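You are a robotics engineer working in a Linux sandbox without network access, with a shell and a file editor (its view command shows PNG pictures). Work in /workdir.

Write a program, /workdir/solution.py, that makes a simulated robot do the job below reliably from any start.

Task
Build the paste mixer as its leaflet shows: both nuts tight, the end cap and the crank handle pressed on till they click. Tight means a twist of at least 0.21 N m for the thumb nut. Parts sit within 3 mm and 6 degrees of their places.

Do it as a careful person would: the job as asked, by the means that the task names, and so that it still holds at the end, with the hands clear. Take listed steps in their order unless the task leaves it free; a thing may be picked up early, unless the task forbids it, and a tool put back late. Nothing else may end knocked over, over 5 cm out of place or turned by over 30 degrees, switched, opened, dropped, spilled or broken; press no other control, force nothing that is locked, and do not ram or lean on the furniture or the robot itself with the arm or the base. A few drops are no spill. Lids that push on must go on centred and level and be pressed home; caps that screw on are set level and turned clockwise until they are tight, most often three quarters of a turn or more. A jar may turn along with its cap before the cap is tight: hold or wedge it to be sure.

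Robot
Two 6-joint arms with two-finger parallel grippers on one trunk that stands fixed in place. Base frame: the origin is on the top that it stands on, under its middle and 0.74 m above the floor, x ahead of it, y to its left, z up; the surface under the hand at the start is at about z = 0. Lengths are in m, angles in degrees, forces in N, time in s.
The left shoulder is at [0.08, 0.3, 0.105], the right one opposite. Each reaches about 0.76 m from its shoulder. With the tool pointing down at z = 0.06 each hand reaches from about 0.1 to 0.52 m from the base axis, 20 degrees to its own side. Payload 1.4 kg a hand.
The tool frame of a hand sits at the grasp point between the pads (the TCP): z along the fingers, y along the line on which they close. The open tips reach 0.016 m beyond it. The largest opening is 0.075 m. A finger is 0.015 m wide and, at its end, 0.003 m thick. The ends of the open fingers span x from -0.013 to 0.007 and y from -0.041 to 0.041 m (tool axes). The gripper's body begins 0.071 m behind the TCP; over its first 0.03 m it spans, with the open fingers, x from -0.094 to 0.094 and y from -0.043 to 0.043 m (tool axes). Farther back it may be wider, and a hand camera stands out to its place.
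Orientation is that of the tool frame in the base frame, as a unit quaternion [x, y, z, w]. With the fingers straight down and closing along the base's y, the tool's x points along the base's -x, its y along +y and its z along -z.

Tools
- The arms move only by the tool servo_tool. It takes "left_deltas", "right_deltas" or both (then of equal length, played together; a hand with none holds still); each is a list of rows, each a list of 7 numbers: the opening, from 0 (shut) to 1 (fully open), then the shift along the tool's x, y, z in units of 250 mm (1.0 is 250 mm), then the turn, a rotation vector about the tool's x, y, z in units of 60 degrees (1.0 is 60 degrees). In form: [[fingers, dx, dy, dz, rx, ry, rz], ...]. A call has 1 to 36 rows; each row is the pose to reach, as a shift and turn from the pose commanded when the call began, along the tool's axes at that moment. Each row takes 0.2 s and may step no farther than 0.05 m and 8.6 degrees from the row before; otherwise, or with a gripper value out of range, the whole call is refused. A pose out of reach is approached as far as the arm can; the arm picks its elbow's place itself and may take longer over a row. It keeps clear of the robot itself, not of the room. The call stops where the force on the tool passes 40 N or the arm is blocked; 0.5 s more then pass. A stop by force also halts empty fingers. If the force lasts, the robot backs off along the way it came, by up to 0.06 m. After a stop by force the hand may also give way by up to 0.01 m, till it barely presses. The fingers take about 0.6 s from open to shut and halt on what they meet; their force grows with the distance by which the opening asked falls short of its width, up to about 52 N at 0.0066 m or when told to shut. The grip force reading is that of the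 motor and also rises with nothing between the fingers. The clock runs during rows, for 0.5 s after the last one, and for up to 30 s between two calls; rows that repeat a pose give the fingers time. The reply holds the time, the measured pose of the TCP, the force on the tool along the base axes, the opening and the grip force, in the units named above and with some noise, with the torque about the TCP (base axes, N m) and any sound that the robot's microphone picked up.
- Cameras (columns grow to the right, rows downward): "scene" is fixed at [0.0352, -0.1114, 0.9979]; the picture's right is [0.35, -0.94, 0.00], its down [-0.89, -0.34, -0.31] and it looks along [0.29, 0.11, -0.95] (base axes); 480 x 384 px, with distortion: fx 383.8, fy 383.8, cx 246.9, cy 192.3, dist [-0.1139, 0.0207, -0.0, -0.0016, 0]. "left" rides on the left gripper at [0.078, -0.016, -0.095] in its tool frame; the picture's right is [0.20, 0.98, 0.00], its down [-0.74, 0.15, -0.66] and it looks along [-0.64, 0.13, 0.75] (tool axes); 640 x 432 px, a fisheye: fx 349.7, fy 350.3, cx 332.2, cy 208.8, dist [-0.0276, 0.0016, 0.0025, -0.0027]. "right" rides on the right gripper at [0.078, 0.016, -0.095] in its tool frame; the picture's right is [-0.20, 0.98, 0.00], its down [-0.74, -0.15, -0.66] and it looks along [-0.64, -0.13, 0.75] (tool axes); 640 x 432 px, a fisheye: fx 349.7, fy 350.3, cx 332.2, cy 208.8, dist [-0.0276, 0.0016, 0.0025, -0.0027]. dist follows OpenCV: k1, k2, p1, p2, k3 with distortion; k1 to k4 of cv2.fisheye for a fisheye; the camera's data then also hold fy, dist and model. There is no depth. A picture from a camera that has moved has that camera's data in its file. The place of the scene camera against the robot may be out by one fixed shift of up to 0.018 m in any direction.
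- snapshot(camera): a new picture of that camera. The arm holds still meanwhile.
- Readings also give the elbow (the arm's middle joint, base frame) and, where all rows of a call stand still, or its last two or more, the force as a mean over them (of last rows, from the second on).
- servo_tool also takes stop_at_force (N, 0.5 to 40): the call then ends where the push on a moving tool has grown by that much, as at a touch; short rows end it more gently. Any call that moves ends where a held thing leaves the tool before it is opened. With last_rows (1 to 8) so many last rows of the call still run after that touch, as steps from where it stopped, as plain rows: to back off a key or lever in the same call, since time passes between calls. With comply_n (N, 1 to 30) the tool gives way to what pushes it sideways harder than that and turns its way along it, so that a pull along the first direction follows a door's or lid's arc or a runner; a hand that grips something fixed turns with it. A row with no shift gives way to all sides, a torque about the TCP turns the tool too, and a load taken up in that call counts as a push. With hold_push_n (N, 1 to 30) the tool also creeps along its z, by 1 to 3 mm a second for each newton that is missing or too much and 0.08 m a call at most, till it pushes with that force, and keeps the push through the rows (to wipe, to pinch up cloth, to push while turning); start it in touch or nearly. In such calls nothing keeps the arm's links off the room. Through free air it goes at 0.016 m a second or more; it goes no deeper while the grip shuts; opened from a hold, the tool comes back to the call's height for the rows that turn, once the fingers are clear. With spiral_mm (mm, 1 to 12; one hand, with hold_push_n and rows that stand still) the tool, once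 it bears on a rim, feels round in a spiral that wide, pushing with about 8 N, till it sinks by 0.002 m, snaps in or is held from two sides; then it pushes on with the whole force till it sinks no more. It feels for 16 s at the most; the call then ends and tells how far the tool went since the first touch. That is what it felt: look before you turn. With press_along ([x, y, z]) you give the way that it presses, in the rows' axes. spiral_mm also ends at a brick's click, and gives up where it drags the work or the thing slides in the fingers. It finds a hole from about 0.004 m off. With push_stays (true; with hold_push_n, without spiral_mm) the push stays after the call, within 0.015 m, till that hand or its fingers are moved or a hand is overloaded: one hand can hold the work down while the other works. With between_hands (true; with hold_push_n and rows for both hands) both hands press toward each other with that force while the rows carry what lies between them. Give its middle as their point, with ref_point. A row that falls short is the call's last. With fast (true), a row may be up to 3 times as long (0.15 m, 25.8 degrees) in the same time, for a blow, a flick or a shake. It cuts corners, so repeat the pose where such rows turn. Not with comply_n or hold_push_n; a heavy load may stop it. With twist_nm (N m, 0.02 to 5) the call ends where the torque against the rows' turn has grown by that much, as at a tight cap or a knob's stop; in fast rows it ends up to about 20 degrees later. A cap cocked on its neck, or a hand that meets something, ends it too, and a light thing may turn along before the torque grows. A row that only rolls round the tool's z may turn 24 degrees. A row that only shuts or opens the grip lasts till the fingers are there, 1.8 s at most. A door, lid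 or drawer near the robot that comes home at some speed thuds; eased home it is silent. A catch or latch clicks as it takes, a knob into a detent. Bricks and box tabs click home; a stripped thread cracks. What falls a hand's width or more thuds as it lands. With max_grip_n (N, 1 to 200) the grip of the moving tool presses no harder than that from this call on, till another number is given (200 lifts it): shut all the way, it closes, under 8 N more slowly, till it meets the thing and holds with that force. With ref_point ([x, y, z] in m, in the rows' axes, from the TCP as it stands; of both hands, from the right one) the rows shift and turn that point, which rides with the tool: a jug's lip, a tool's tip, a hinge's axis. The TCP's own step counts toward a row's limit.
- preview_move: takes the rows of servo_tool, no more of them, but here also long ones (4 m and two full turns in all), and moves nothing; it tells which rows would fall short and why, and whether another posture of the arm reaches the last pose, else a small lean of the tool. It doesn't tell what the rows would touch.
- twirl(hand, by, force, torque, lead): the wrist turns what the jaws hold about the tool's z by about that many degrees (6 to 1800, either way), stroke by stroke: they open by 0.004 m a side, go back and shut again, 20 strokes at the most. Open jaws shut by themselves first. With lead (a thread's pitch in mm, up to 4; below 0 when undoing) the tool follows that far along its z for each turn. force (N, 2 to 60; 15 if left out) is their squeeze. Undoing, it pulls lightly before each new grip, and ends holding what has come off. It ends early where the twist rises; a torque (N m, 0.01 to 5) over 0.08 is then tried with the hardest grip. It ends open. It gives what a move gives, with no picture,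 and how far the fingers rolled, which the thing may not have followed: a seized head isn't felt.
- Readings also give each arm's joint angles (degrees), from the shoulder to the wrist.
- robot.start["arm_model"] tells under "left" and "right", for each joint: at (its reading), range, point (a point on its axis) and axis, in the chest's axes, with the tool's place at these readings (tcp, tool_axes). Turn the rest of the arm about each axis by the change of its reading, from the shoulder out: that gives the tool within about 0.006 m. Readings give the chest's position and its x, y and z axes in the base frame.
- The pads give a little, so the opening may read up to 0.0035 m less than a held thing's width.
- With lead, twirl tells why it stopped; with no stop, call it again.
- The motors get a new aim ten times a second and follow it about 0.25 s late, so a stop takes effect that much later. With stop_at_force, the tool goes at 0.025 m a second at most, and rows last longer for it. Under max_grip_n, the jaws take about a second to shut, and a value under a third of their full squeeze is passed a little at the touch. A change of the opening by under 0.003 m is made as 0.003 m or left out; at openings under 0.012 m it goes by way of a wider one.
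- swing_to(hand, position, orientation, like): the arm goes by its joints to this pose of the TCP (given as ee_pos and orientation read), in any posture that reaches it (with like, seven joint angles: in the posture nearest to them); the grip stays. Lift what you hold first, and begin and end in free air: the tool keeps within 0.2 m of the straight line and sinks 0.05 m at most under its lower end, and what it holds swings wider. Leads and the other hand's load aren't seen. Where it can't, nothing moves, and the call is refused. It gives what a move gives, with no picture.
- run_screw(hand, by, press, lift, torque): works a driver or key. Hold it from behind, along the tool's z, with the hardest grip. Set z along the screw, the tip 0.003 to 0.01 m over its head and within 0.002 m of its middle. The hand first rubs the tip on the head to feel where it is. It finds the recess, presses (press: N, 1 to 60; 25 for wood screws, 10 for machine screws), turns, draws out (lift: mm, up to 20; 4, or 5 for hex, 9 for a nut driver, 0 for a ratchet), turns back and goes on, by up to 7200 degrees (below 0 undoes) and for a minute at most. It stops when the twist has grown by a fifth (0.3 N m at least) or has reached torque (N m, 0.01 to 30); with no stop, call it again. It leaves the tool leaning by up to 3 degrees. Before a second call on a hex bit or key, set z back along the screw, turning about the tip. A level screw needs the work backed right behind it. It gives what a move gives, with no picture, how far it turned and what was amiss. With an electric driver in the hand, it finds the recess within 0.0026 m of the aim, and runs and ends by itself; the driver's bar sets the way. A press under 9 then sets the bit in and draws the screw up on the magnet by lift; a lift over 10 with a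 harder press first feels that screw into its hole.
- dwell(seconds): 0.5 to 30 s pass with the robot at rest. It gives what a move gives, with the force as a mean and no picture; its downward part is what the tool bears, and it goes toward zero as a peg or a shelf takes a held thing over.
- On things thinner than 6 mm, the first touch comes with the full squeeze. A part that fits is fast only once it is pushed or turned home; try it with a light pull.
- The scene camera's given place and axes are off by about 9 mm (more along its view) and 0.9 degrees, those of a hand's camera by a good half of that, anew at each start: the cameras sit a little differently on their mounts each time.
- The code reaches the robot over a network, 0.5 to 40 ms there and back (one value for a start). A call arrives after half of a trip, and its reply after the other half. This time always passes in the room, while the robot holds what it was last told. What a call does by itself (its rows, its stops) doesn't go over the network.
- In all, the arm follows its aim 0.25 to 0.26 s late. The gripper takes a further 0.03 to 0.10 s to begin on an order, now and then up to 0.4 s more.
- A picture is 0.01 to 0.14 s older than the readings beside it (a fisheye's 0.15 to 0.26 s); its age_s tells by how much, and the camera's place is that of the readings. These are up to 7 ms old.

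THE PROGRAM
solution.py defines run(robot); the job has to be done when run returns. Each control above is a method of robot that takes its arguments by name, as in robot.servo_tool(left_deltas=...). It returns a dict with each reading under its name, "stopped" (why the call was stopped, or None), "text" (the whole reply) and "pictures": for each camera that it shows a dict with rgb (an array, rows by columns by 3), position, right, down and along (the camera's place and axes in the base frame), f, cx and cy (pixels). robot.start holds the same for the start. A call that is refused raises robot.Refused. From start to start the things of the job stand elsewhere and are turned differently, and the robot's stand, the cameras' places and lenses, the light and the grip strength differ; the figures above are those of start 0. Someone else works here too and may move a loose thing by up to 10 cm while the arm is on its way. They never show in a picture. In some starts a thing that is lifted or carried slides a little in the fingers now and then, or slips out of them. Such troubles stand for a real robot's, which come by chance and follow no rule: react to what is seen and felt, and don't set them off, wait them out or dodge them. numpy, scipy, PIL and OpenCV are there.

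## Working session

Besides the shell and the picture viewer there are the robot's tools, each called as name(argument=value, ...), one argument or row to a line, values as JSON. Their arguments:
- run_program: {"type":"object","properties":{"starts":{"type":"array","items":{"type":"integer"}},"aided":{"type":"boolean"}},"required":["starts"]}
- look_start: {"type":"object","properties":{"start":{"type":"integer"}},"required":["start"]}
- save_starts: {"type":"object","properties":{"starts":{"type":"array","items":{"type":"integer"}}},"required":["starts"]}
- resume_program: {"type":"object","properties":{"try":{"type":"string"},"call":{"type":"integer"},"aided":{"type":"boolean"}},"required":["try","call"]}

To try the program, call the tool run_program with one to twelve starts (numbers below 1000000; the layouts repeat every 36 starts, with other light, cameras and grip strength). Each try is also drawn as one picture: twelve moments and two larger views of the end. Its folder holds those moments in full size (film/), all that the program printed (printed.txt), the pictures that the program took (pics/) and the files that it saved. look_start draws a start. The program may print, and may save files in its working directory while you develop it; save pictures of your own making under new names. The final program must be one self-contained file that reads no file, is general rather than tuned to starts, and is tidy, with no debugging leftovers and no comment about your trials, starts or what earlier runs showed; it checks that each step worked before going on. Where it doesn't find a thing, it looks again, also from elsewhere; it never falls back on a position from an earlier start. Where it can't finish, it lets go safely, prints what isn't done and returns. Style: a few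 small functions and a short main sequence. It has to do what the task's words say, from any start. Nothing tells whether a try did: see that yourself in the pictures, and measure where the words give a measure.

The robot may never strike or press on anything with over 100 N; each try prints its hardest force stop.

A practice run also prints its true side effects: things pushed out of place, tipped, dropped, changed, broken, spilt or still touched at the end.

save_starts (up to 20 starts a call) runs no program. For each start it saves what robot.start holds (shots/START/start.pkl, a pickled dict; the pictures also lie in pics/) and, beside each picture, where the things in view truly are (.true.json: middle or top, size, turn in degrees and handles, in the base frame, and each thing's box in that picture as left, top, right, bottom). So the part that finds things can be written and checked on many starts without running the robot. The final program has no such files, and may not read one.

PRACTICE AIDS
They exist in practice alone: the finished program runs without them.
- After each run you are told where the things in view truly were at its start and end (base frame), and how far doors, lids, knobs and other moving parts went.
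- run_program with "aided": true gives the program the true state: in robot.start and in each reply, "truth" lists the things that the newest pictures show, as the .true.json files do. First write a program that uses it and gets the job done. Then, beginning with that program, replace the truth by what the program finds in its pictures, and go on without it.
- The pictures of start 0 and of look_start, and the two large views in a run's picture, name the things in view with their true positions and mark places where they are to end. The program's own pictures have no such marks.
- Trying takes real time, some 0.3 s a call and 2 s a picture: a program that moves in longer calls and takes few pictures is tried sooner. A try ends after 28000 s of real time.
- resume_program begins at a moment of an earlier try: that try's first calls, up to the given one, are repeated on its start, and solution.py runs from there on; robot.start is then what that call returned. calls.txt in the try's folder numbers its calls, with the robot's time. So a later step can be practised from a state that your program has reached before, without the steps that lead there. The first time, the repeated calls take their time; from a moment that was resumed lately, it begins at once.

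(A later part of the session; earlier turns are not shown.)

```bash
cd /workdir && wc -l src/*.py && cat src/00_head.py src/10_math.py src/20_kin.py src/30_shapes.py
```

```text
   18 src/00_head.py
   58 src/10_math.py
   63 src/20_kin.py
  110 src/30_shapes.py
   67 src/35_kit.py
  172 src/40_belief.py
  193 src/50_vision.py
  144 src/55_find.py
  201 src/60_motion.py
  149 src/65_plan.py
  160 src/70_look.py
  342 src/80_skills.py
   93 src/90_main.py
 1770 total
"""Builds the paste mixer as its leaflet shows.

The hand cameras match outlines of the parts to their pictures. One Kalman filter keeps the poses of all parts
and the errors of both arms. Each part is found, gripped, lined up by sight, eased home by feel and checked.
"""
import cv2
import numpy as np
from numpy.linalg import inv, norm
from scipy.ndimage import gaussian_filter1d
from scipy.spatial.transform import Rotation

MM, DEG = 1e-3, np.pi / 180
UP = np.array([0.0, 0.0, 1.0])
RANDOM = np.random.default_rng(0)


class Setback(Exception):
    """A step did not work out and has to be tried afresh."""
# ---------------------------------------------------------------- poses

def turn(axis, angle):
    """Rotation matrices about the x, y or z axis (0, 1, 2)."""
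    out = np.zeros(np.shape(angle) + (3, 3))
    i, j = (axis + 1) % 3, (axis + 2) % 3
    out[..., axis, axis] = 1
    out[..., i, i] = out[..., j, j] = np.cos(angle)
    out[..., j, i], out[..., i, j] = np.sin(angle), -np.sin(angle)
    return out


def pose(place=(0, 0, 0), axes=np.eye(3)):
    out = np.zeros(np.broadcast_shapes(np.shape(place)[:-1], axes.shape[:-2]) + (4, 4))
    out[..., :3, :3], out[..., :3, 3], out[..., 3, 3] = axes, place, 1
    return out


def spin(angle, axis=2):
    return pose(axes=turn(axis, angle))


def rise(height):
    return pose(np.multiply.outer(height, UP))


def from_twist(twist):
    return pose(twist[..., :3], Rotation.from_rotvec(twist[..., 3:]).as_matrix())


def to_twist(T):
    return np.concatenate([T[..., :3, 3], Rotation.from_matrix(T[..., :3, :3]).as_rotvec()], -1)


def adjoint(T):
    R = T[:3, :3]
    return np.block([[R, np.cross(T[:3, 3], R.T).T], [0 * R, R]])


def moved(T, points):
    return np.atleast_2d(points) @ np.swapaxes(T[..., :3, :3], -1, -2) + T[..., None, :3, 3]


def unit(v):
    return v / (norm(v, axis=-1, keepdims=True) + 1e-12)


def heading(v):
    return np.arctan2(v[..., 1], v[..., 0])


def wrapped(angle, period):
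    return (angle + period / 2) % period - period / 2


def spread(mm, degrees):
    """Standard deviations of a pose along and about its three axes."""
    return np.r_[np.ones(3) * mm * MM, np.ones(3) * degrees * DEG]
# ---------------------------------------------------------------- arm kinematics, from the arm's first joint

HIP, UPPER, FORE, NECK, CROOK = 0.02, 0.264, 0.25224, 0.074, 13.76 * DEG
HAND, PAD = np.array([[44, 0, 166.3], [2, 0, 11]]) * MM
STIFFNESS = np.array([100, 100, 100, 10, 10, 10])
LOW, HIGH = np.radians([[-135, -80, 25, -88, -88, -118], [135, 115, 172, 88, 88, 118]])
MOUNT = {"left": from_twist(np.array([0.0787, -0.0167, -0.0953, -0.5992, -0.488, 1.3038])),
         "right": from_twist(np.array([0.078, 0.0162, -0.0955, -0.5147, -0.6326, 1.69]))}


def chain(q):
    """A point on each joint's axis, each axis, and the tool pose."""
    yaw = turn(2, q[..., 0])
    lean = np.cumsum(q[..., 1:4], -1) - [0, CROOK, 0]
    points = [0 * yaw[..., 0], HIP * yaw[..., 0]]
    for k, length in enumerate((UPPER, FORE, NECK)):
        link = yaw @ turn(1, lean[..., k])
        points.append(points[-1] + length * link[..., 2])
    tool = link @ turn(0, q[..., 4]) @ turn(2, q[..., 5])
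    axes = [yaw[..., 2]] + 3 * [yaw[..., 1]] + [link[..., 0], tool[..., 2]]
    return np.stack(points + points[-1:], -2), np.stack(axes, -2), pose(points[-1] + tool @ HAND, tool)


def forward(q):
    return chain(q)[2]


def inverse(T):
    wrist = T[..., :3, 3] - T[..., :3, :3] @ HAND
    R = turn(2, -heading(wrist)) @ T[..., :3, :3]
    lean = np.arctan2(R[..., 0, 2], R[..., 2, 2]) % (2 * np.pi)
    out = norm(wrist[..., :2], axis=-1) - HIP - NECK * np.sin(lean)
    up = wrist[..., 2] - NECK * np.cos(lean)
    bend = np.arccos(np.clip((out**2 + up**2 - UPPER**2 - FORE**2) / (2 * UPPER * FORE), -1, 1))
    shoulder = np.arctan2(out, up) - np.arctan2(FORE * np.sin(bend), UPPER + FORE * np.cos(bend))
    return np.stack([heading(wrist), shoulder, bend + CROOK, lean - shoulder - bend - CROOK,
                     -np.arcsin(np.clip(R[..., 1, 2], -1, 1)), np.arctan2(R[..., 1, 0], R[..., 1, 1])], -1)


def levers(q):
    """The lever with which the hand's weight bends each joint."""
    points, axes, tool = chain(q)
    weight = points[..., -1:, :] + 0.05 * tool[..., None, :3, 2]
    return np.cross(weight - points, axes)[..., 2]


def lead_for(q, force):
    """By how much the soft joints have to be led for the pads to exert a force."""
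    points, axes, tool = chain(q)
    return np.cross(axes, moved(tool, PAD) - points) @ force / STIFFNESS


def fold(q):
    """The gap between the hand and its own upper arm and shoulder; it errs on the safe side."""
    points, _, tool = chain(q)
    balls = np.array([[86, 0, -103, 35], [-6, 0, -84, 50], [-78, 0, -84, 45], [0, 0, 0, 25]]) * MM
    hand, upper = moved(tool, balls[:, :3]) - points[..., 1:2, :], unit(points[..., 2:3, :] - points[..., 1:2, :])
    beside = hand - upper * np.clip(np.sum(hand * upper, -1, keepdims=True), 0, UPPER)
    return (np.minimum(norm(beside, axis=-1) - 48 * MM, norm(hand, axis=-1) - 100 * MM) - balls[:, 3]).min(-1)


def slack(q):
    return np.minimum(q - LOW, HIGH - q).min(-1)
# ---------------------------------------------------------------- shapes, in mm

GREY, BLACK, SHADE, GLOSS = (110, 110, 110), (38, 38, 40), (70, 70, 66), None
WHITE, PAPER, IVORY, WOOD = (165, 165, 160), (145, 145, 140), (160, 155, 135), (135, 90, 50)
RED, GREEN, BLUE = (145, 45, 42), (50, 100, 62), (35, 70, 125)
BRASS, BRONZE, YELLOW = (155, 122, 45), (112, 66, 22), (170, 140, 28)


def rounded(length, width, radius, x=0.0):
    """Outline of a rectangle with round corners."""
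    count = int(np.clip(3 + 0.6 * radius, 3, 16))
    angle = (np.arange(4 * count) + 0.5) / count * np.pi / 2
    ray = np.c_[np.cos(angle), np.sin(angle)]
    return [x, 0] + np.sign(ray) * [length / 2 - radius, width / 2 - radius] + radius * ray


def disc(diameter, x=0.0):
    return rounded(diameter, diameter, diameter / 2, x)


def box(length, width, x=0.0):
    return np.array([[1, 1], [-1, 1], [-1, -1], [1, -1]]) * [length / 2, width / 2] + [x, 0]


def cog(teeth, tooth):
    flank = np.array(tooth) + [1.5 * teeth, 0]
    tooth = np.vstack([flank * [1, -1], flank[::-1]])
    return np.vstack([tooth @ turn(2, -2 * np.pi * k / teeth)[:2, :2] for k in range(teeth)])


class Solid:
    """An outline with holes, swept through the heights z, where it may be scaled and shifted."""

    def __init__(self, paint, z, *loops, scale=1.0, shift=0.0):
        self.paint, self.z = paint, np.array(z) * MM
        self.args = (paint, z, *loops), dict(scale=scale, shift=shift)  #DEV
        self.scale, self.shift = (np.ones((2, len(z))) * scale).T, (np.ones((2, len(z))) * shift).T * MM
        loops = [loop[::-1 if k else 1] * MM for k, loop in enumerate(loops)]
        self.corner, self.cell = loops[0].min(0) - 2 * MM, max(0.25 * MM, np.ptp(loops[0], axis=0).max() / 700)
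        self.mask = np.zeros(((np.ptp(loops[0], axis=0) + 4 * MM) / self.cell).astype(int)[::-1], np.uint8)
        cv2.fillPoly(self.mask, [np.int32(np.round((loop - self.corner) / self.cell)) for loop in loops], 1)
        outer, inner = (cv2.distanceTransform(m, cv2.DIST_L2, 5) for m in (1 - self.mask, self.mask))
        self.field = (outer - inner) * self.cell
        skins = [np.dstack([loop * self.scale[:, None] + self.shift[:, None], np.outer(self.z, np.ones(len(loop)))])
                 for loop in loops]
        self.low, self.high = skins[0].min((0, 1)), skins[0].max((0, 1))
        edges = np.vstack([self.edges_of(skin) for skin in skins])
        step = np.clip(norm(self.high - self.low) / 30, 1.5 * MM, 3.5 * MM)
        counts = np.maximum(1, np.round(norm(edges[:, 1], axis=1) / step)).astype(int)
        edges = np.repeat(edges, counts, 0)
        self.points = edges[:, 0] + edges[:, 1] * np.concatenate([(np.arange(n) + 0.5) / n for n in counts])[:, None]
        self.tangents, self.faces = edges[:, 1] / np.repeat(counts, counts)[:, None], edges[:, 2:]

    @staticmethod
    def edges_of(skin):
        """Each edge of a swept loop: its start, its run and the normals of the two faces that meet there."""
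        around, upward = np.roll(skin, -1, 1) - skin, np.diff(skin, axis=0)
        wall = unit(np.cross(around[:-1], upward))
        faces = np.vstack([0 * wall[:1] - UP, wall, 0 * wall[:1] + UP])
        rings = np.stack([skin, around, faces[:-1], faces[1:]], 2)
        ribs = np.stack([skin[:-1], upward, wall, np.roll(wall, 1, 1)], 2)
        return np.vstack([rings, ribs]).reshape(-1, 4, 3)

    def outline(self, eye):
        """Points, tangents and outward normals of the silhouette."""
        sight = eye - self.points
        on = np.einsum("nij,nj->ni", self.faces, sight).prod(1) < 0
        normals = unit(np.cross(self.tangents[on], sight[on]))
        normals *= np.sign(np.sum(normals * self.faces[on].sum(1), 1, keepdims=True))
        return self.points[on], self.tangents[on], normals

    def gap(self, points):
        """Rough distance to the surface, negative inside."""
        z = points[..., 2]
        scale, shift = (np.stack([np.interp(z, self.z, v) for v in a.T], -1) for a in (self.scale, self.shift))
        cell = ((points[..., :2] - shift) / scale - self.corner) / self.cell
        near = np.clip(cell, 0, np.array(self.field.shape[::-1]) - 1)
        index = np.round(near).astype(int)
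        flat = self.field[index[..., 1], index[..., 0]] * scale.min(-1) + norm((cell - near) * scale, axis=-1) * self.cell
        tall = np.maximum(self.z[0] - z, z - self.z[-1])
        return np.where((flat > 0) & (tall > 0), np.hypot(flat, tall), np.maximum(flat, tall))

    def hit(self, eye, points):
        """Where the rays from the eye through the points first meet the solid; 1 is at the point."""
        rays = points - eye + 1e-12
        a, b = (self.low - eye) / rays, (self.high - eye) / rays
        enter, leave = np.maximum(np.minimum(a, b).max(1), 0), np.maximum(a, b).min(1)
        out, meets = np.full(len(points), np.inf), enter < leave
        if meets.any():
            along = np.linspace(enter[meets] + 1e-5, leave[meets] - 1e-5, 14, axis=1)
            out[meets] = np.where(self.gap(eye + along[..., None] * rays[meets, None]) < 0, along, np.inf).min(1)
        return out


class Glass(Solid):
    """A glass rim shows as a dark band where its wall is seen edge-on, and not at all elsewhere."""

    def outline(self, eye):
        points, tangents, normals = super().outline(eye)
        out, sight = unit(points * [1, 1, 0]), eye - points
        slope = np.sum(sight * out, 1) / sight[:, 2]
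        on = np.abs(slope - 0.05) < 0.5
        return (points + 5 * MM * np.maximum(slope, 0)[:, None] * out)[on], tangents[on], normals[on]


def lathe(paint, z, diameters, x=0.0, bore=0.0):
    """A round solid; the bore is a share of the diameter."""
    most = max(diameters)
    loops = [disc(most)] + ([disc(most * bore)] if bore else [])
    return Solid(paint, z, *loops, scale=np.array(diameters) / most, shift=[[x], [0]])
```

```bash
cd /workdir && cat src/35_kit.py src/40_belief.py
```

```text
# ---------------------------------------------------------------- the kit and the hand, in mm

POST, PIN, BEARING, THROW = 104.0, 61.0, 18.4, 43.5


def pale(paint, z, *loops):
    """Only the top of a pale solid stands out against the table."""
    return [Solid(paint, [z[1] - 0.1, z[1]], *loops), Solid(GREY, [z[0], z[1] - 0.1], *loops)]


def tube(paint, z, diameter, bore):
    dark = tuple(c // 3 for c in paint)
    return [Solid(paint, z, disc(diameter)), Solid(dark, [z[1] - 0.05, z[1] + 0.05], disc(bore))]


ENDS = disc(11.3, POST), disc(11.3, -POST)
CRANK = np.vstack([rounded(66, 22, 10, 21)[:9], rounded(66, 22, 5, 21)[6:18], rounded(66, 22, 10, 21)[27:]])
SHAPES = {
    "base": [Solid(RED, [4, 16], rounded(250, 128, 1)), Solid(BLACK, [16, 23], disc(91.6), disc(80.8))]
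    + [lathe(GLOSS, [16, 112, 113, 131], [10, 10, 8, 8], x) for x in (POST, -POST)],
    "deck": [Solid(RED, [0, 6], rounded(234, 54, 10), *ENDS, disc(24, BEARING), disc(24, -BEARING)),
             Solid(GLOSS, [6, 26], disc(8, PIN))],
    "cover": pale(WHITE, [0, 5], rounded(234, 44, 10), *ENDS, disc(19.3, PIN)),
    "stand": [Solid(WOOD, [0, 62], box(110, 38))],
    "leaflet": [Solid(WHITE, [4, 7], box(420, 10)), Solid(PAPER, [7, 265], box(420, 2), shift=[[0, 0], [-3, 146]]),
                Solid(GLOSS, [0, 265], box(416, 192), scale=[[1, 1], [1, 0.02]], shift=[[0, 0], [96, 149]])],
    "bowl": [Glass(SHADE, [47.8, 48], disc(112.8), disc(106.4)), lathe(GLOSS, [0, 7, 18, 32, 46], [52, 78, 96, 108, 112])],
    "drive gear": [Solid(GREEN, [0, 10], cog(16, [(-3.2, 2), (0, 1.75), (2.5, 0.65)])), Solid(GREEN, [10, 49], disc(18)),
                   Solid(GREY, [49, 59], box(10, 10)), Solid(GLOSS, [59, 69], disc(7))],
    "long sleeve": tube(BLACK, [0, 56], 20, 11.2),
    "crank": [Solid(BLACK, [0, 10], CRANK, box(10.7, 10.7)), Solid(GLOSS, [10, 30], disc(8, THROW))],
    "short sleeve": tube(BLUE, [0, 30], 20, 11.2),
    "beater": [Solid(BLACK, [56, 64], disc(30)), Solid(BLACK, [50, 56], disc(22.6)), Solid(GLOSS, [64, 80], box(8, 8)),
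               lathe(GLOSS, [0, 4, 22, 27, 50], [12, 20, 20, 5, 5])],
    "small gear": pale(IVORY, [0, 10], cog(12, [(-3.3, 2.2), (0, 1.75), (2.5, 0.7)]))
    + pale(IVORY, [10, 19], disc(19.7), box(8.8, 8.8)),
    "nut": tube(BRASS, [4, 14], 29.5, 8) + [Solid(GLOSS, [0, 4], disc(16))],
    "handle": [lathe(WOOD, [0, 8, 27, 30], [14, 21.4, 22, 15])],
    "cap": [lathe(YELLOW, [0, 12.5, 14], [18, 18, 15])],
    "bush": [Solid(BRASS, [7.9, 8], disc(18), disc(9)), Solid(BRONZE, [0, 7.9], disc(18))],
}
WALL = [Solid(GLOSS, [0, 900], box(200, 1600, 100))]
FINGER = np.array([[-66, -76, 8, 3.6, 22], [-48, -59.1, 8.2, 2.75, 19], [-30, -45.3, 8.1, 1.9, 12.6],
                   [-13, -29.8, 8, 0.9, 6.4], [2, -16.2, 7.4, 0, 5.1], [14.5, -5.1, 7.6, 0, 2.6], [15.7, -3.8, 7.3, 0, 2.2]])
PALM = [Solid(GLOSS, [-100, -66], rounded(104, 90, 10, -42)), Solid(GLOSS, [-200, -100], disc(70, -44))]


def finger(side):
    """FINGER lists, by z in the tool frame, the back and front edges, the inner face and the thickness."""
    return [Solid(paint, z, box(20, 20) + [10, 10 * side], scale=[(front - back) / 20, thick / 20], shift=[back, side * face])
            for paint, (z, back, front, face, thick) in ((BLACK, FINGER[1:].T), (GLOSS, FINGER[:2].T))]


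def lying(middle, height, tilt=90):
    return pose([0, 0, height * MM], turn(1, tilt * DEG)) @ rise(-middle * MM)


FRAMEWORK = ("base", "deck", "cover")
PAIRS = ("long sleeve", "short sleeve", "beater", "small gear", "nut")
ROUND = ("bowl", "long sleeve", "short sleeve", "beater", "nut", "handle", "cap", "bush")
TEETH = {"drive gear": 16, "small gear": 12}
SQUARES = {"drive gear": Solid(GREY, [49, 50], box(10, 10)), "small gear": Solid(SHADE, [19, 19.05], box(8.8, 8.8))}
FAINT = {"small gear": 0.75, "bowl": 0.75, "bush": 0.8}
RESTS = {name: [pose()] for name in SHAPES} | {
    "deck": [pose(), rise(12 * MM)], "cover": [pose(), rise(12 * MM)], "crank": [pose([-21 * MM, 0, 0])],
    "beater": [lying(58, 15, 83)], "handle": [lying(15, 11)], "long sleeve": [pose(), lying(28, 10)],
    "short sleeve": [pose(), lying(15, 10)], "cap": [pose(), lying(7, 9)], "drive gear": [pose(), lying(10, 24.6, 111)]}
# ---------------------------------------------------------------- what is believed about the scene

class Frame:
    """A pose on a parent frame, whose error is a part of the filter's state."""

    def __init__(self, parent, local, sigma):
        self.world, self.parent, self.local = parent.world, parent, local
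        self.index = self.world.enrol(self, sigma)

    @property
    def pose(self):
        return self.parent.pose @ self.local

    def motion(self):
        """How the filter's state moves this frame, as a twist in the base frame."""
        J = self.parent.motion()
        J[:, self.index] += adjoint(self.pose)
        return J

    def correct(self, error):
        self.local = self.local @ from_twist(error)

    def against(self, other):
        """How the filter's state moves this frame against another, in its own axes."""
        return adjoint(inv(self.pose)) @ (self.motion() - other.motion())

    def doubt(self, other):
        H = self.against(other)
        return H @ self.world.P @ H.T

    def attach(self, parent):
        H, P = self.against(parent), self.world.P
        self.parent, self.local = parent, inv(parent.pose) @ self.pose
        P[self.index] = H @ P
        P[:, self.index] = P @ H.T

    def recast(self, T):
        """Names another pose of the same rigid thing as the frame."""
        A, P = adjoint(inv(T) @ self.pose), self.world.P
        self.local = inv(self.parent.pose) @ T
        P[self.index] = A @ P[self.index]
        P[:, self.index] = P[:, self.index] @ A.T

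    def loosen(self, sigma, axes=None, keep=1.0):
        """Adds doubt, given along and about the axes of a pose (its own by default)."""
        P, A = self.world.P, np.eye(6) if axes is None else adjoint(inv(self.pose) @ axes)
        P[self.index] *= keep
        P[:, self.index] *= keep
        P[self.index, self.index] += A * sigma**2 @ A.T

    def put(self, parent, T, sigma, axes=None):
        self.parent, self.local = parent, inv(parent.pose) @ T
        self.loosen(sigma, axes, keep=0.0)

    def tie(self, other, T, sigma, axes=None):
        """Takes in that this frame is at the pose T, which moves with the other frame."""
        axes = self.pose if axes is None else axes
        error = to_twist(inv(axes) @ T @ inv(self.pose) @ axes)
        self.world.update(adjoint(inv(axes) @ self.pose) @ self.against(other), np.diag(sigma**-2), error / sigma**2)


class Joints(Frame):
    """The arm's chain: each joint has an unknown offset and sags by an unknown amount."""

    def __init__(self, parent):
        super().__init__(parent, np.eye(4), np.r_[np.radians([0.6, 0.7, 0.9, 2, 2, 2.5]), 0, 0.04, 0.05, 0.15, 0.2, 0])
        self.errors, self.reading = np.zeros((2, 6)), np.zeros(6)

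    def bend(self, q):
        return self.errors[0] + self.errors[1] * levers(q)

    def correct(self, error):
        self.errors = self.errors + error.reshape(2, 6)
        points, axes, self.local = chain(self.reading + self.bend(self.reading))
        twists = np.c_[np.cross(points, axes), axes].T
        self.twists = np.c_[twists, twists * levers(self.reading)]

    def motion(self):
        J = self.parent.motion()
        J[:, self.index] += adjoint(self.parent.pose) @ self.twists
        return J


class Body(Frame):
    """A frame with a shape."""

    def __init__(self, parent, name, solids, known=False):
        super().__init__(parent, np.eye(4), np.zeros(6))
        self.name, self.solids, self.known, self.fitted, self.trusted = name, solids, known, False, False
        low, high = np.min([s.low for s in solids], 0), np.max([s.high for s in solids], 0)
        self.middle, self.size = (low + high) / 2, high - low
        self.world.bodies.append(self)

    @property
    def centre(self):
        return moved(self.pose, self.middle)[0]


class World:
    """The base frame, and the Kalman filter over the errors of all frames in it."""

    pose, clicks, area = np.eye(4), 0, True

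    def __init__(self):
        self.world, self.P, self.frames, self.bodies, self.arms = self, np.zeros((0, 0)), [], [], []

    def enrol(self, frame, sigma):
        index = slice(len(self.P), len(self.P) + len(sigma))
        self.P = np.pad(self.P, (0, len(sigma)))
        self.P[index, index] = np.diag(sigma**2)
        self.frames.append(frame)
        return index

    def motion(self):
        return np.zeros((6, len(self.P)))

    def update(self, H, information, pull):
        PH = self.P @ H.T
        gain = PH @ inv(np.eye(len(H)) + information @ H @ PH)
        self.P -= gain @ information @ PH.T
        self.P = (self.P + self.P.T) / 2
        for frame in self.frames:
            frame.correct(gain[frame.index] @ pull)

    def all(self, name):
        return [body for body in self.bodies if body.name == name]

    def now(self):
        """Returns to the arms' present readings after older pictures have been gone through."""
        for arm in self.arms:
            arm.assume(arm.reading, arm.width)

    def saved(self):
        return self.P.copy(), [dict(vars(frame)) for frame in self.frames]

    def restore(self, saved):
        self.P = saved[0].copy()
        for frame, state in zip(self.frames, saved[1]):
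            vars(frame).update(state)


class Rig:
    """Where an arm's hand, fingers and camera truly are, given its readings."""

    WANDER = spread(0.5, 0.18)

    def __init__(self, world, side):
        self.world, self.side, self.sign = world, side, 1 if side == "left" else -1
        self.root = pose([0.06, 0.3 * self.sign, 0.105])
        self.foot = Frame(world, self.root, spread([8, 3, 2.5], [0.25, 0.9, 0.1]))
        self.joints = Joints(self.foot)
        self.hand = Body(self.joints, "hand", PALM, known=True)
        self.hand.loosen(self.WANDER)
        self.camera = Frame(self.hand, MOUNT[side], spread([3, 3.5, 5], 0.4))
        self.fingers = [Body(self.hand, "finger", finger(side), known=True) for side in (1, -1)]
        world.arms.append(self)

    def assume(self, reading, width):
        keep = np.exp(-norm(reading - self.joints.reading) / (60 * DEG))
        self.joints.reading = reading
        self.joints.correct(np.zeros(12))
        self.hand.local = from_twist(keep * to_twist(self.hand.local))
        self.hand.loosen(self.WANDER * np.sqrt(1 - keep**2), keep=keep)
        for body, side in zip(self.fingers, (1, -1)):
            body.local = pose([0, side * width / 2, 0])

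    def pose_at(self, q):
        return self.foot.pose @ forward(q + self.joints.bend(q)) @ self.hand.local

    def reading_for(self, T):
        q = inverse(inv(self.foot.pose) @ T @ inv(self.hand.local))
        return q - self.joints.bend(q - self.joints.errors[0])
```

```bash
cd /workdir && cat src/50_vision.py src/55_find.py
```

```text
# ---------------------------------------------------------------- seeing

OPPONENT = np.float32([[0.15, 0.15, 0.15], [1, -1, 0], [0.45, 0.45, -0.9]])


def tone(rgb):
    """Brightness, redness and yellowness on a log scale, where light and colour cast only add a constant."""
    return np.log(np.float32(rgb) + 12) @ OPPONENT.T


def sample(image, pixels):
    return cv2.remap(image, np.float32(pixels), None, cv2.INTER_LINEAR, borderMode=cv2.BORDER_REPLICATE)


def likeness(seen, expected):
    """1 where a step in tone is the expected one, 0 where there is none, below 0 where it is the reverse."""
    dot = lambda a, b: np.einsum("...c,...c->...", a, b)
    return 2 * dot(seen, expected) / (dot(seen, seen) + dot(expected, expected))


class View:
    """A picture of a hand camera, with the arm's readings at that time."""

    def __init__(self, arm, picture):
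        self.arm, self.reading, self.width = arm, arm.reading, arm.width
        self.focal, self.axis = np.array([picture["f"], picture["fy"]]), np.array([picture["cx"], picture["cy"]])
        self.lens = np.r_[picture["dist"][::-1], 1]
        self.rgb = np.ascontiguousarray(picture["rgb"], np.uint8)
        self.soft = cv2.GaussianBlur(self.rgb, (0, 0), 0.8)
        self.clear = np.uint8(self.shows(np.indices(self.rgb.shape[1::-1]).T)).copy()
        for body in arm.fingers:
            points = np.vstack([solid.points for solid in body.solids])
            pixels = np.int32(self.project(moved(inv(arm.camera.local) @ body.local, points)))
            for z in np.arange(-0.06, 0.02, 0.01):
                cv2.fillConvexPoly(self.clear, cv2.convexHull(pixels[np.abs(points[:, 2] - z) < 0.009]), 0)
        rail = np.c_[np.full(9, 0.01), np.linspace(-0.08, 0.08, 9), np.full(9, -0.055)]
        rail = self.project(moved(inv(arm.camera.local), rail))
        cv2.fillPoly(self.clear, [np.int32(np.vstack([rail, rail[::-1] + [0, 300]]))], 0)
        self.clear = cv2.erode(self.clear, np.ones((9, 9)))
        self.gain = np.float32(GREY / (np.median(self.rgb[self.clear > 0][::50], 0) + 1))

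    def tones(self, pixels):
        return tone(sample(self.soft, pixels) * self.gain)

    def recall(self):
        self.arm.assume(self.reading, self.width)
        return self.arm.camera.pose

    def project(self, points):
        out = np.hypot(points[..., 0], points[..., 1]) + 1e-12
        angle = np.arctan2(out, points[..., 2])
        bent = angle * np.polyval(self.lens, np.minimum(angle, 1.3) ** 2)
        return points[..., :2] * (bent / out)[..., None] * self.focal + self.axis

    def shows(self, pixels, border=5):
        inside = (pixels > border) & (pixels < np.array(self.rgb.shape[1::-1]) - border)
        return inside.all(-1) & (norm((pixels - self.axis) / self.focal, axis=-1) < 0.98)


class Outline:
    """The edges of a body that a view ought to show, each with the step in tone across it."""

    def __init__(self, view, body, solids=None):
        camera, T = view.recall(), body.pose
        self.view, self.body, self.base = view, body, inv(camera) @ T
        solids = [solid for solid in solids or body.solids if solid.paint]
        pieces = [solid.outline(inv(self.base)[:3, 3]) for solid in solids]
        points, tangents, normals = (np.vstack(a) for a in zip(*pieces))
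        paints = np.repeat([solid.paint for solid in solids], [len(p[0]) for p in pieces], 0)
        pixels, ahead, beside = (view.project(moved(self.base, points + d)) for d in (0, tangents, 0.1 * MM * normals))
        clear, behind = backdrop(body.world, camera[:3, 3], moved(T, points + 0.6 * MM * normals))
        steps = tone(paints) - tone(behind)
        keep = clear & view.shows(pixels) & (norm(steps, axis=1) > 0.1)
        across = unit((ahead - pixels)[:, ::-1] * [1, -1])
        across *= np.sign(np.sum(across * (beside - pixels), 1, keepdims=True))
        self.points, self.across, self.steps = points[keep], across[keep], steps[keep]
        self.lengths = np.minimum(norm(ahead - pixels, axis=1), 6)[keep]
        self.length = self.lengths.sum()

    def placed(self, twist):
        """The points' pixels once the body has moved by a twist, and how they follow a further one."""
        twists = twist + np.vstack([np.zeros(6), 1e-5 * np.eye(6)])
        pixels = self.view.project(moved(self.base @ from_twist(twists), self.points))
        return pixels[0], (pixels[1:] - pixels[0]) / 1e-5

    def search(self, doubt):
        """The best of many poses within the doubt, found by narrowing in on the good ones."""
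        values, vectors = np.linalg.eigh(doubt)
        root = (vectors * np.sqrt(np.abs(values))).T
        some = np.searchsorted(np.cumsum(self.lengths), (np.arange(90) + 0.5) / 90 * self.length)
        best, scatter = np.zeros(6), 2.25 * np.eye(6)
        for _ in range(8):
            pixels, J = self.placed(best @ root)
            pixels, J, across = pixels[some], np.tensordot(root, J[:, some], 1), self.across[some]
            slide = np.einsum("knc,nc->nk", J, across)
            reach = np.sqrt(np.mean(np.sum(slide @ scatter * slide, 1)))
            if reach < 1.2:
                break
            tries = RANDOM.multivariate_normal(np.zeros(6), scatter, 300)
            at, apart = pixels + np.tensordot(tries, J, 1), np.clip(reach / 3, 1.5, 12) * across
            seen = self.view.tones(at - apart) - self.view.tones(at + apart)
            scores = likeness(seen, self.steps[some]).mean(1) - 0.004 * np.sum((best + tries) ** 2, 1)
            good = tries[np.argsort(-scores)[:24]]
            best, scatter = best + good[:8].mean(0), np.cov(good.T) + 0.02 * scatter
        return best @ root

    def edges(self, pixels, reach):
        """How far out from each pixel its edge lies, and whether there is one."""
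        offsets = np.arange(-reach - 3, reach + 3.1, 0.5)
        colours = sample(self.view.rgb, pixels[:, None] + offsets[:, None] * self.across[:, None]) * self.view.gain
        tones = tone(gaussian_filter1d(colours, 1.2, axis=1))
        steps = tones[:, 3:-9] - tones[:, 9:-3]
        strength = np.einsum("nkc,nc->nk", steps, unit(self.steps))
        rows, peak = np.arange(len(pixels)), (strength * (1 - 0.3 * (offsets[6:-6] / reach) ** 2)).argmax(1)
        window = colours[rows[:, None], peak[:, None] + np.arange(13)] @ OPPONENT.T
        profile = np.einsum("nkc,nc->nk", window, window[:, -4:].mean(1) - window[:, :4].mean(1))
        slope = np.maximum(gaussian_filter1d(profile, 1, axis=1, order=1), 0) ** 2 + 1e-9
        out = offsets[peak] + slope @ np.arange(13) / slope.sum(1) / 2 + 0.4 * norm(self.steps[:, 1:], axis=1)
        return out, (likeness(steps[rows, peak], self.steps) > 0.3) & (np.abs(out) < reach)

    def fit(self, doubt):
        """Lays the outline on the picture's edges and returns the share of it that found one."""
        if self.length < 25:
            return 0.0
        self.twist = self.search(doubt)
        for reach in (4, 3, 2.5):
            pixels, J = self.placed(self.twist)
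            out, found = self.edges(pixels, reach)
            A = np.einsum("knc,nc->nk", J, self.across)
            wanted = out + A @ self.twist
            for _ in range(3):
                weights = found * self.lengths / (1 + (out / (reach / 4)) ** 2) ** 2 * 60 / (self.length + 150)
                swell = weights / (weights.sum() + 0.35**-2)
                B = (A - swell @ A).T * weights
                self.information, self.pull = B @ A, B @ wanted
                self.twist = np.linalg.solve(np.eye(6) + doubt @ self.information, doubt @ self.pull)
                out = wanted - A @ self.twist
                self.swell = swell @ out
                out -= swell @ out
        self.good, self.out = found & (np.abs(out) < 1.0), out
        return self.lengths @ self.good / self.length


def backdrop(world, eye, points, ignore=()):
    """Whether the eye sees each point, and the paint of what lies behind it."""
    (front, depth), paint = np.full((2, len(points)), np.inf), np.tile(GREY, (len(points), 1))
    rays = unit(points - eye)
    for body in world.bodies:
        if body.known and body not in ignore:
            to_body = inv(body.pose)
            origin = moved(to_body, eye)[0]
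            toward = (body.middle - origin) @ to_body[:3, :3]
            near = np.flatnonzero(toward @ toward - np.maximum(rays @ toward, 0) ** 2 < body.size @ body.size / 4)
            for solid in body.solids if len(near) else []:
                hit = solid.hit(origin, moved(to_body, points[near]))
                front[near], first = np.minimum(front[near], hit), hit < depth[near]
                if solid.paint:
                    depth[near[first]], paint[near[first]] = hit[first], solid.paint
    return (1 - front) * norm(points - eye, axis=1) < 4 * MM, paint


def match(view, body, least=0.5):
    """Corrects the belief by how the view shows the body. Returns the outline's matched share and its length."""
    outline = Outline(view, body)
    share = outline.fit(body.doubt(view.arm.camera)) / FAINT.get(body.name, 1)
    if share > least:
        trust = 0.02 if body.name == "bowl" else 1
        body.world.update(body.against(view.arm.camera), trust * outline.information, trust * outline.pull)
    return share, outline.length


def pooled(matches):
    """The matched share of several outlines together."""
    share, length = np.reshape(matches, (-1, 2)).T
    return share @ length / (length.sum() + 1)


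def track(view, bodies, jolt, axes=None, enough=0.88):
    """Matches bodies of which the first may have had a jolt; that is believed only if it halves the misfit."""
    world = view.arm.world
    before = world.saved()
    calm = pooled([match(view, body) for body in bodies])
    best = calm, world.saved()
    for _ in range(2 * (calm < enough)):
        world.restore(before)
        for scale in (1, 0.25):
            bodies[0].loosen(scale * jolt, axes)
            share = pooled([match(view, body, 0.35) for body in bodies])
        if min(share, 1) > max(best[0], (1 + calm) / 2):
            note("  jolt", bodies[0].name, "%.2f -> %.2f" % (best[0], share))  #DEV
            best = share, world.saved()
    world.restore(best[1])
    return best[0]
# ---------------------------------------------------------------- finding things

CELL = 2.5 * MM
MAP_X, MAP_Y = np.arange(-0.06, 0.7, CELL), np.arange(-0.7, 0.96, CELL)


def top_view(views, height):
    """The views' tones on a level plane, against those of the bare table."""
    total, weights = np.zeros((len(MAP_X), len(MAP_Y), 3), np.float32), 1e-3
    coarse = np.dstack(np.meshgrid(MAP_X[::4] + 1.5 * CELL, MAP_Y[::4] + 1.5 * CELL, height, indexing="ij"))
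    fine = lambda grid: cv2.resize(np.float32(grid), total.shape[1::-1])
    for view in views:
        points = moved(inv(view.recall()), coarse)
        pixels = fine(view.project(points))
        weight = (sample(view.clear, pixels) * fine(norm(points, axis=-1) ** -6))[..., None]
        total, weights = total + weight * view.tones(pixels), weights + weight
    plan = (total + 1e-3 * tone(GREY)) / weights - tone(GREY)
    table = cv2.medianBlur(np.uint8(np.clip(128 + 200 * plan[::4, ::4], 0, 255)), 15)
    return plan - np.clip(fine(table) - 128, [-80, -12, -12], [80, 12, 12]).astype(np.float32) / 200


def footprint(solids, T):
    """A filter that answers to the solids' shape, seen from above, on a ground of another colour."""
    reach = max(norm(moved(T, solid.points)[:, :2], axis=1).max() for solid in solids) + 15 * MM
    grid = np.arange(-round(reach / CELL), round(reach / CELL) + 1) * CELL
    points = moved(inv(T), np.dstack(np.meshgrid(grid, grid, 0, indexing="ij")).reshape(-1, 3))
    hits = np.min([solid.hit(moved(inv(T), 5 * UP)[0], points) for solid in solids], 0)
    inside = np.float32(np.isfinite(hits)).reshape(len(grid), -1)
    around = cv2.dilate(inside, np.ones((9, 9))) - cv2.dilate(inside, np.ones((3, 3)))
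    return inside / inside.sum() - around / around.sum()


def guesses(body, views, near=None):
    """Poses on the table where the body's colour and size fit, the best first."""
    main, found = body.solids[0], []
    allowed = body.world.area if near is None else np.hypot(MAP_X[:, None] - near[0], MAP_Y - near[1]) < 0.2
    for rest in RESTS[body.name]:
        middle, tall = pivot(body, rest)[2, 3], rest[2, 2] * np.ptp(main.z)
        plans = [top_view(views, middle + share * tall) for share in ((-0.35, 0.35) if tall > 25 * MM else (0,))]
        colour = np.maximum(likeness(plans, tone(main.paint) - tone(GREY)).min(0), 0) ** 3 * ~taken(body)
        symmetric = not lies(rest) and (body.name in ROUND or body.name in TEETH)
        step = np.clip(6 * MM / body.size[0] * 2, 4 * DEG, 20 * DEG)
        poses = spin(np.arange(0, step if symmetric else np.pi, step)) @ rest
        alike = [solid for solid in body.solids if solid.paint == main.paint]
        answers = np.array([cv2.filter2D(colour, -1, footprint(alike, T), borderType=cv2.BORDER_CONSTANT) for T in poses])
        best = answers.max(0)
        for i, j in np.argwhere((best == cv2.dilate(best, np.ones((15, 15)))) & (best > 0.08) & allowed):
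            found.append((best[i, j], pose([MAP_X[i], MAP_Y[j], 0]) @ poses[answers[:, i, j].argmax()]))
    return [T for _, T in sorted(found, key=lambda f: -f[0])]


def taken(body):
    """Where other things stand on the map."""
    mask = np.zeros((len(MAP_X), len(MAP_Y)), np.uint8)
    for other in body.world.bodies:
        if other.known and other is not body and other.parent is body.world:
            points = moved(other.pose, other.solids[0].points)[:, 1::-1]
            cv2.fillConvexPoly(mask, cv2.convexHull(np.int32((points - [MAP_Y[0], MAP_X[0]]) / CELL + 0.5)), 1)
    return cv2.dilate(mask, np.ones((3, 3))) > 0


def lies(T):
    return abs(T[2, 2]) < 0.7


def pivot(body, T):
    """A level frame in the middle of the body's main solid."""
    return pose(moved(T, (body.solids[0].low + body.solids[0].high) / 2)[0])


def toothwise(gear, T):
    """The pose turned on tooth by tooth, through a quarter of a turn."""
    return T @ spin(np.arange(TEETH[gear.name] // 4) * 2 * np.pi / TEETH[gear.name])


def lookalikes(body, T):
    """The poses that differ from this one only in small features."""
    if body.name in TEETH and not lies(T):
        return toothwise(body, T)
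    count = 12 if lies(T) else 1 + (body.name in ("deck", "cover", "crank"))
    return pivot(body, T) @ spin(np.arange(count) * 2 * np.pi / count) @ inv(pivot(body, T)) @ T


def lay(body, T, mm, degrees):
    """Supposes that the body rests on the table, within so much of this pose."""
    if body.name in ROUND and not lies(T):
        degrees = 0
    height, tilt = (6, 3) if body.name in ("deck", "cover") else (0.3, 0.8) if lies(T) else (0.05, 0.03)
    body.put(body.world, T, spread([mm, mm, height], [tilt, tilt, degrees]), pivot(body, T))
    body.known = True


def best_views(body, views, count):
    """The views that show most of the body."""
    def worth(view):
        points = moved(inv(view.recall()) @ body.pose, body.solids[0].points[::7])
        return np.mean(sample(view.clear, view.project(points)[None])[0] / norm(points, axis=1))
    return [view for view in sorted(views, key=worth, reverse=True)[:count] if worth(view) > 0.3]


def gleam(view, body):
    """How uneven the picture is where the body's bare steel should be; 1 where that cannot be seen."""
    camera = view.recall()
    points = moved(body.pose, np.vstack([solid.points for solid in body.solids if not solid.paint]))
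    points = points[::len(points) // 150 + 1]
    pixels = view.project(moved(inv(camera), points))[None]
    seen = backdrop(body.world, camera[:3, 3], points, [body])[0] & (sample(view.clear, pixels)[0] > 0)
    odd = (view.tones(pixels)[0] - tone(backdrop(body.world, camera[:3, 3], points)[1]))[seen]
    return np.median(norm(odd - np.median(odd, 0), axis=1)) if seen.mean() > 0.5 else 1.0


def trial(body, T, views):
    """How well the body fits the views near this pose, and the fitted pose. The belief stays as it was."""
    saved = body.world.saved()
    lay(body, T, 4, np.clip(0.4 / body.size[0], 3, 10))
    views = best_views(body, views, 4)
    first = [match(view, body, 0.35)[0] for view in views[:3]]
    score = 0.0
    if max(first, default=0) > 0.4:
        lay(body, body.pose, 0.7, 2)
        score = pooled([match(view, body) for view in views])
        if body.name in ("deck", "beater"):
            score *= min(1, *(gleam(view, body) / 0.05 for view in views)) ** 0.2
    T = body.pose
    body.world.restore(saved)
    return score, T


def locate(body, views, near=None):
    """Searches the views for a body that lies on the table."""
    body.known, trials = False, [(0.0, None)]
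    for guess in guesses(body, views, near)[:6]:
        score, T = trial(body, guess, views)
        trials.append((score, T))
        trials += [trial(body, U, views) for U in lookalikes(body, T if score > 0.3 else guess)[1:] if score > 0.3 or lies(T)]
        if max(t[0] for t in trials) > 0.8:
            break
    score, T = max(trials, key=lambda t: t[0])
    note("locate", body.name, [round(t[0], 2) for t in trials[1:]])  #DEV
    if score > 0.6:
        lay(body, T, 2, 3)
        for view in best_views(body, views, 6):
            match(view, body)
    return body.known
```

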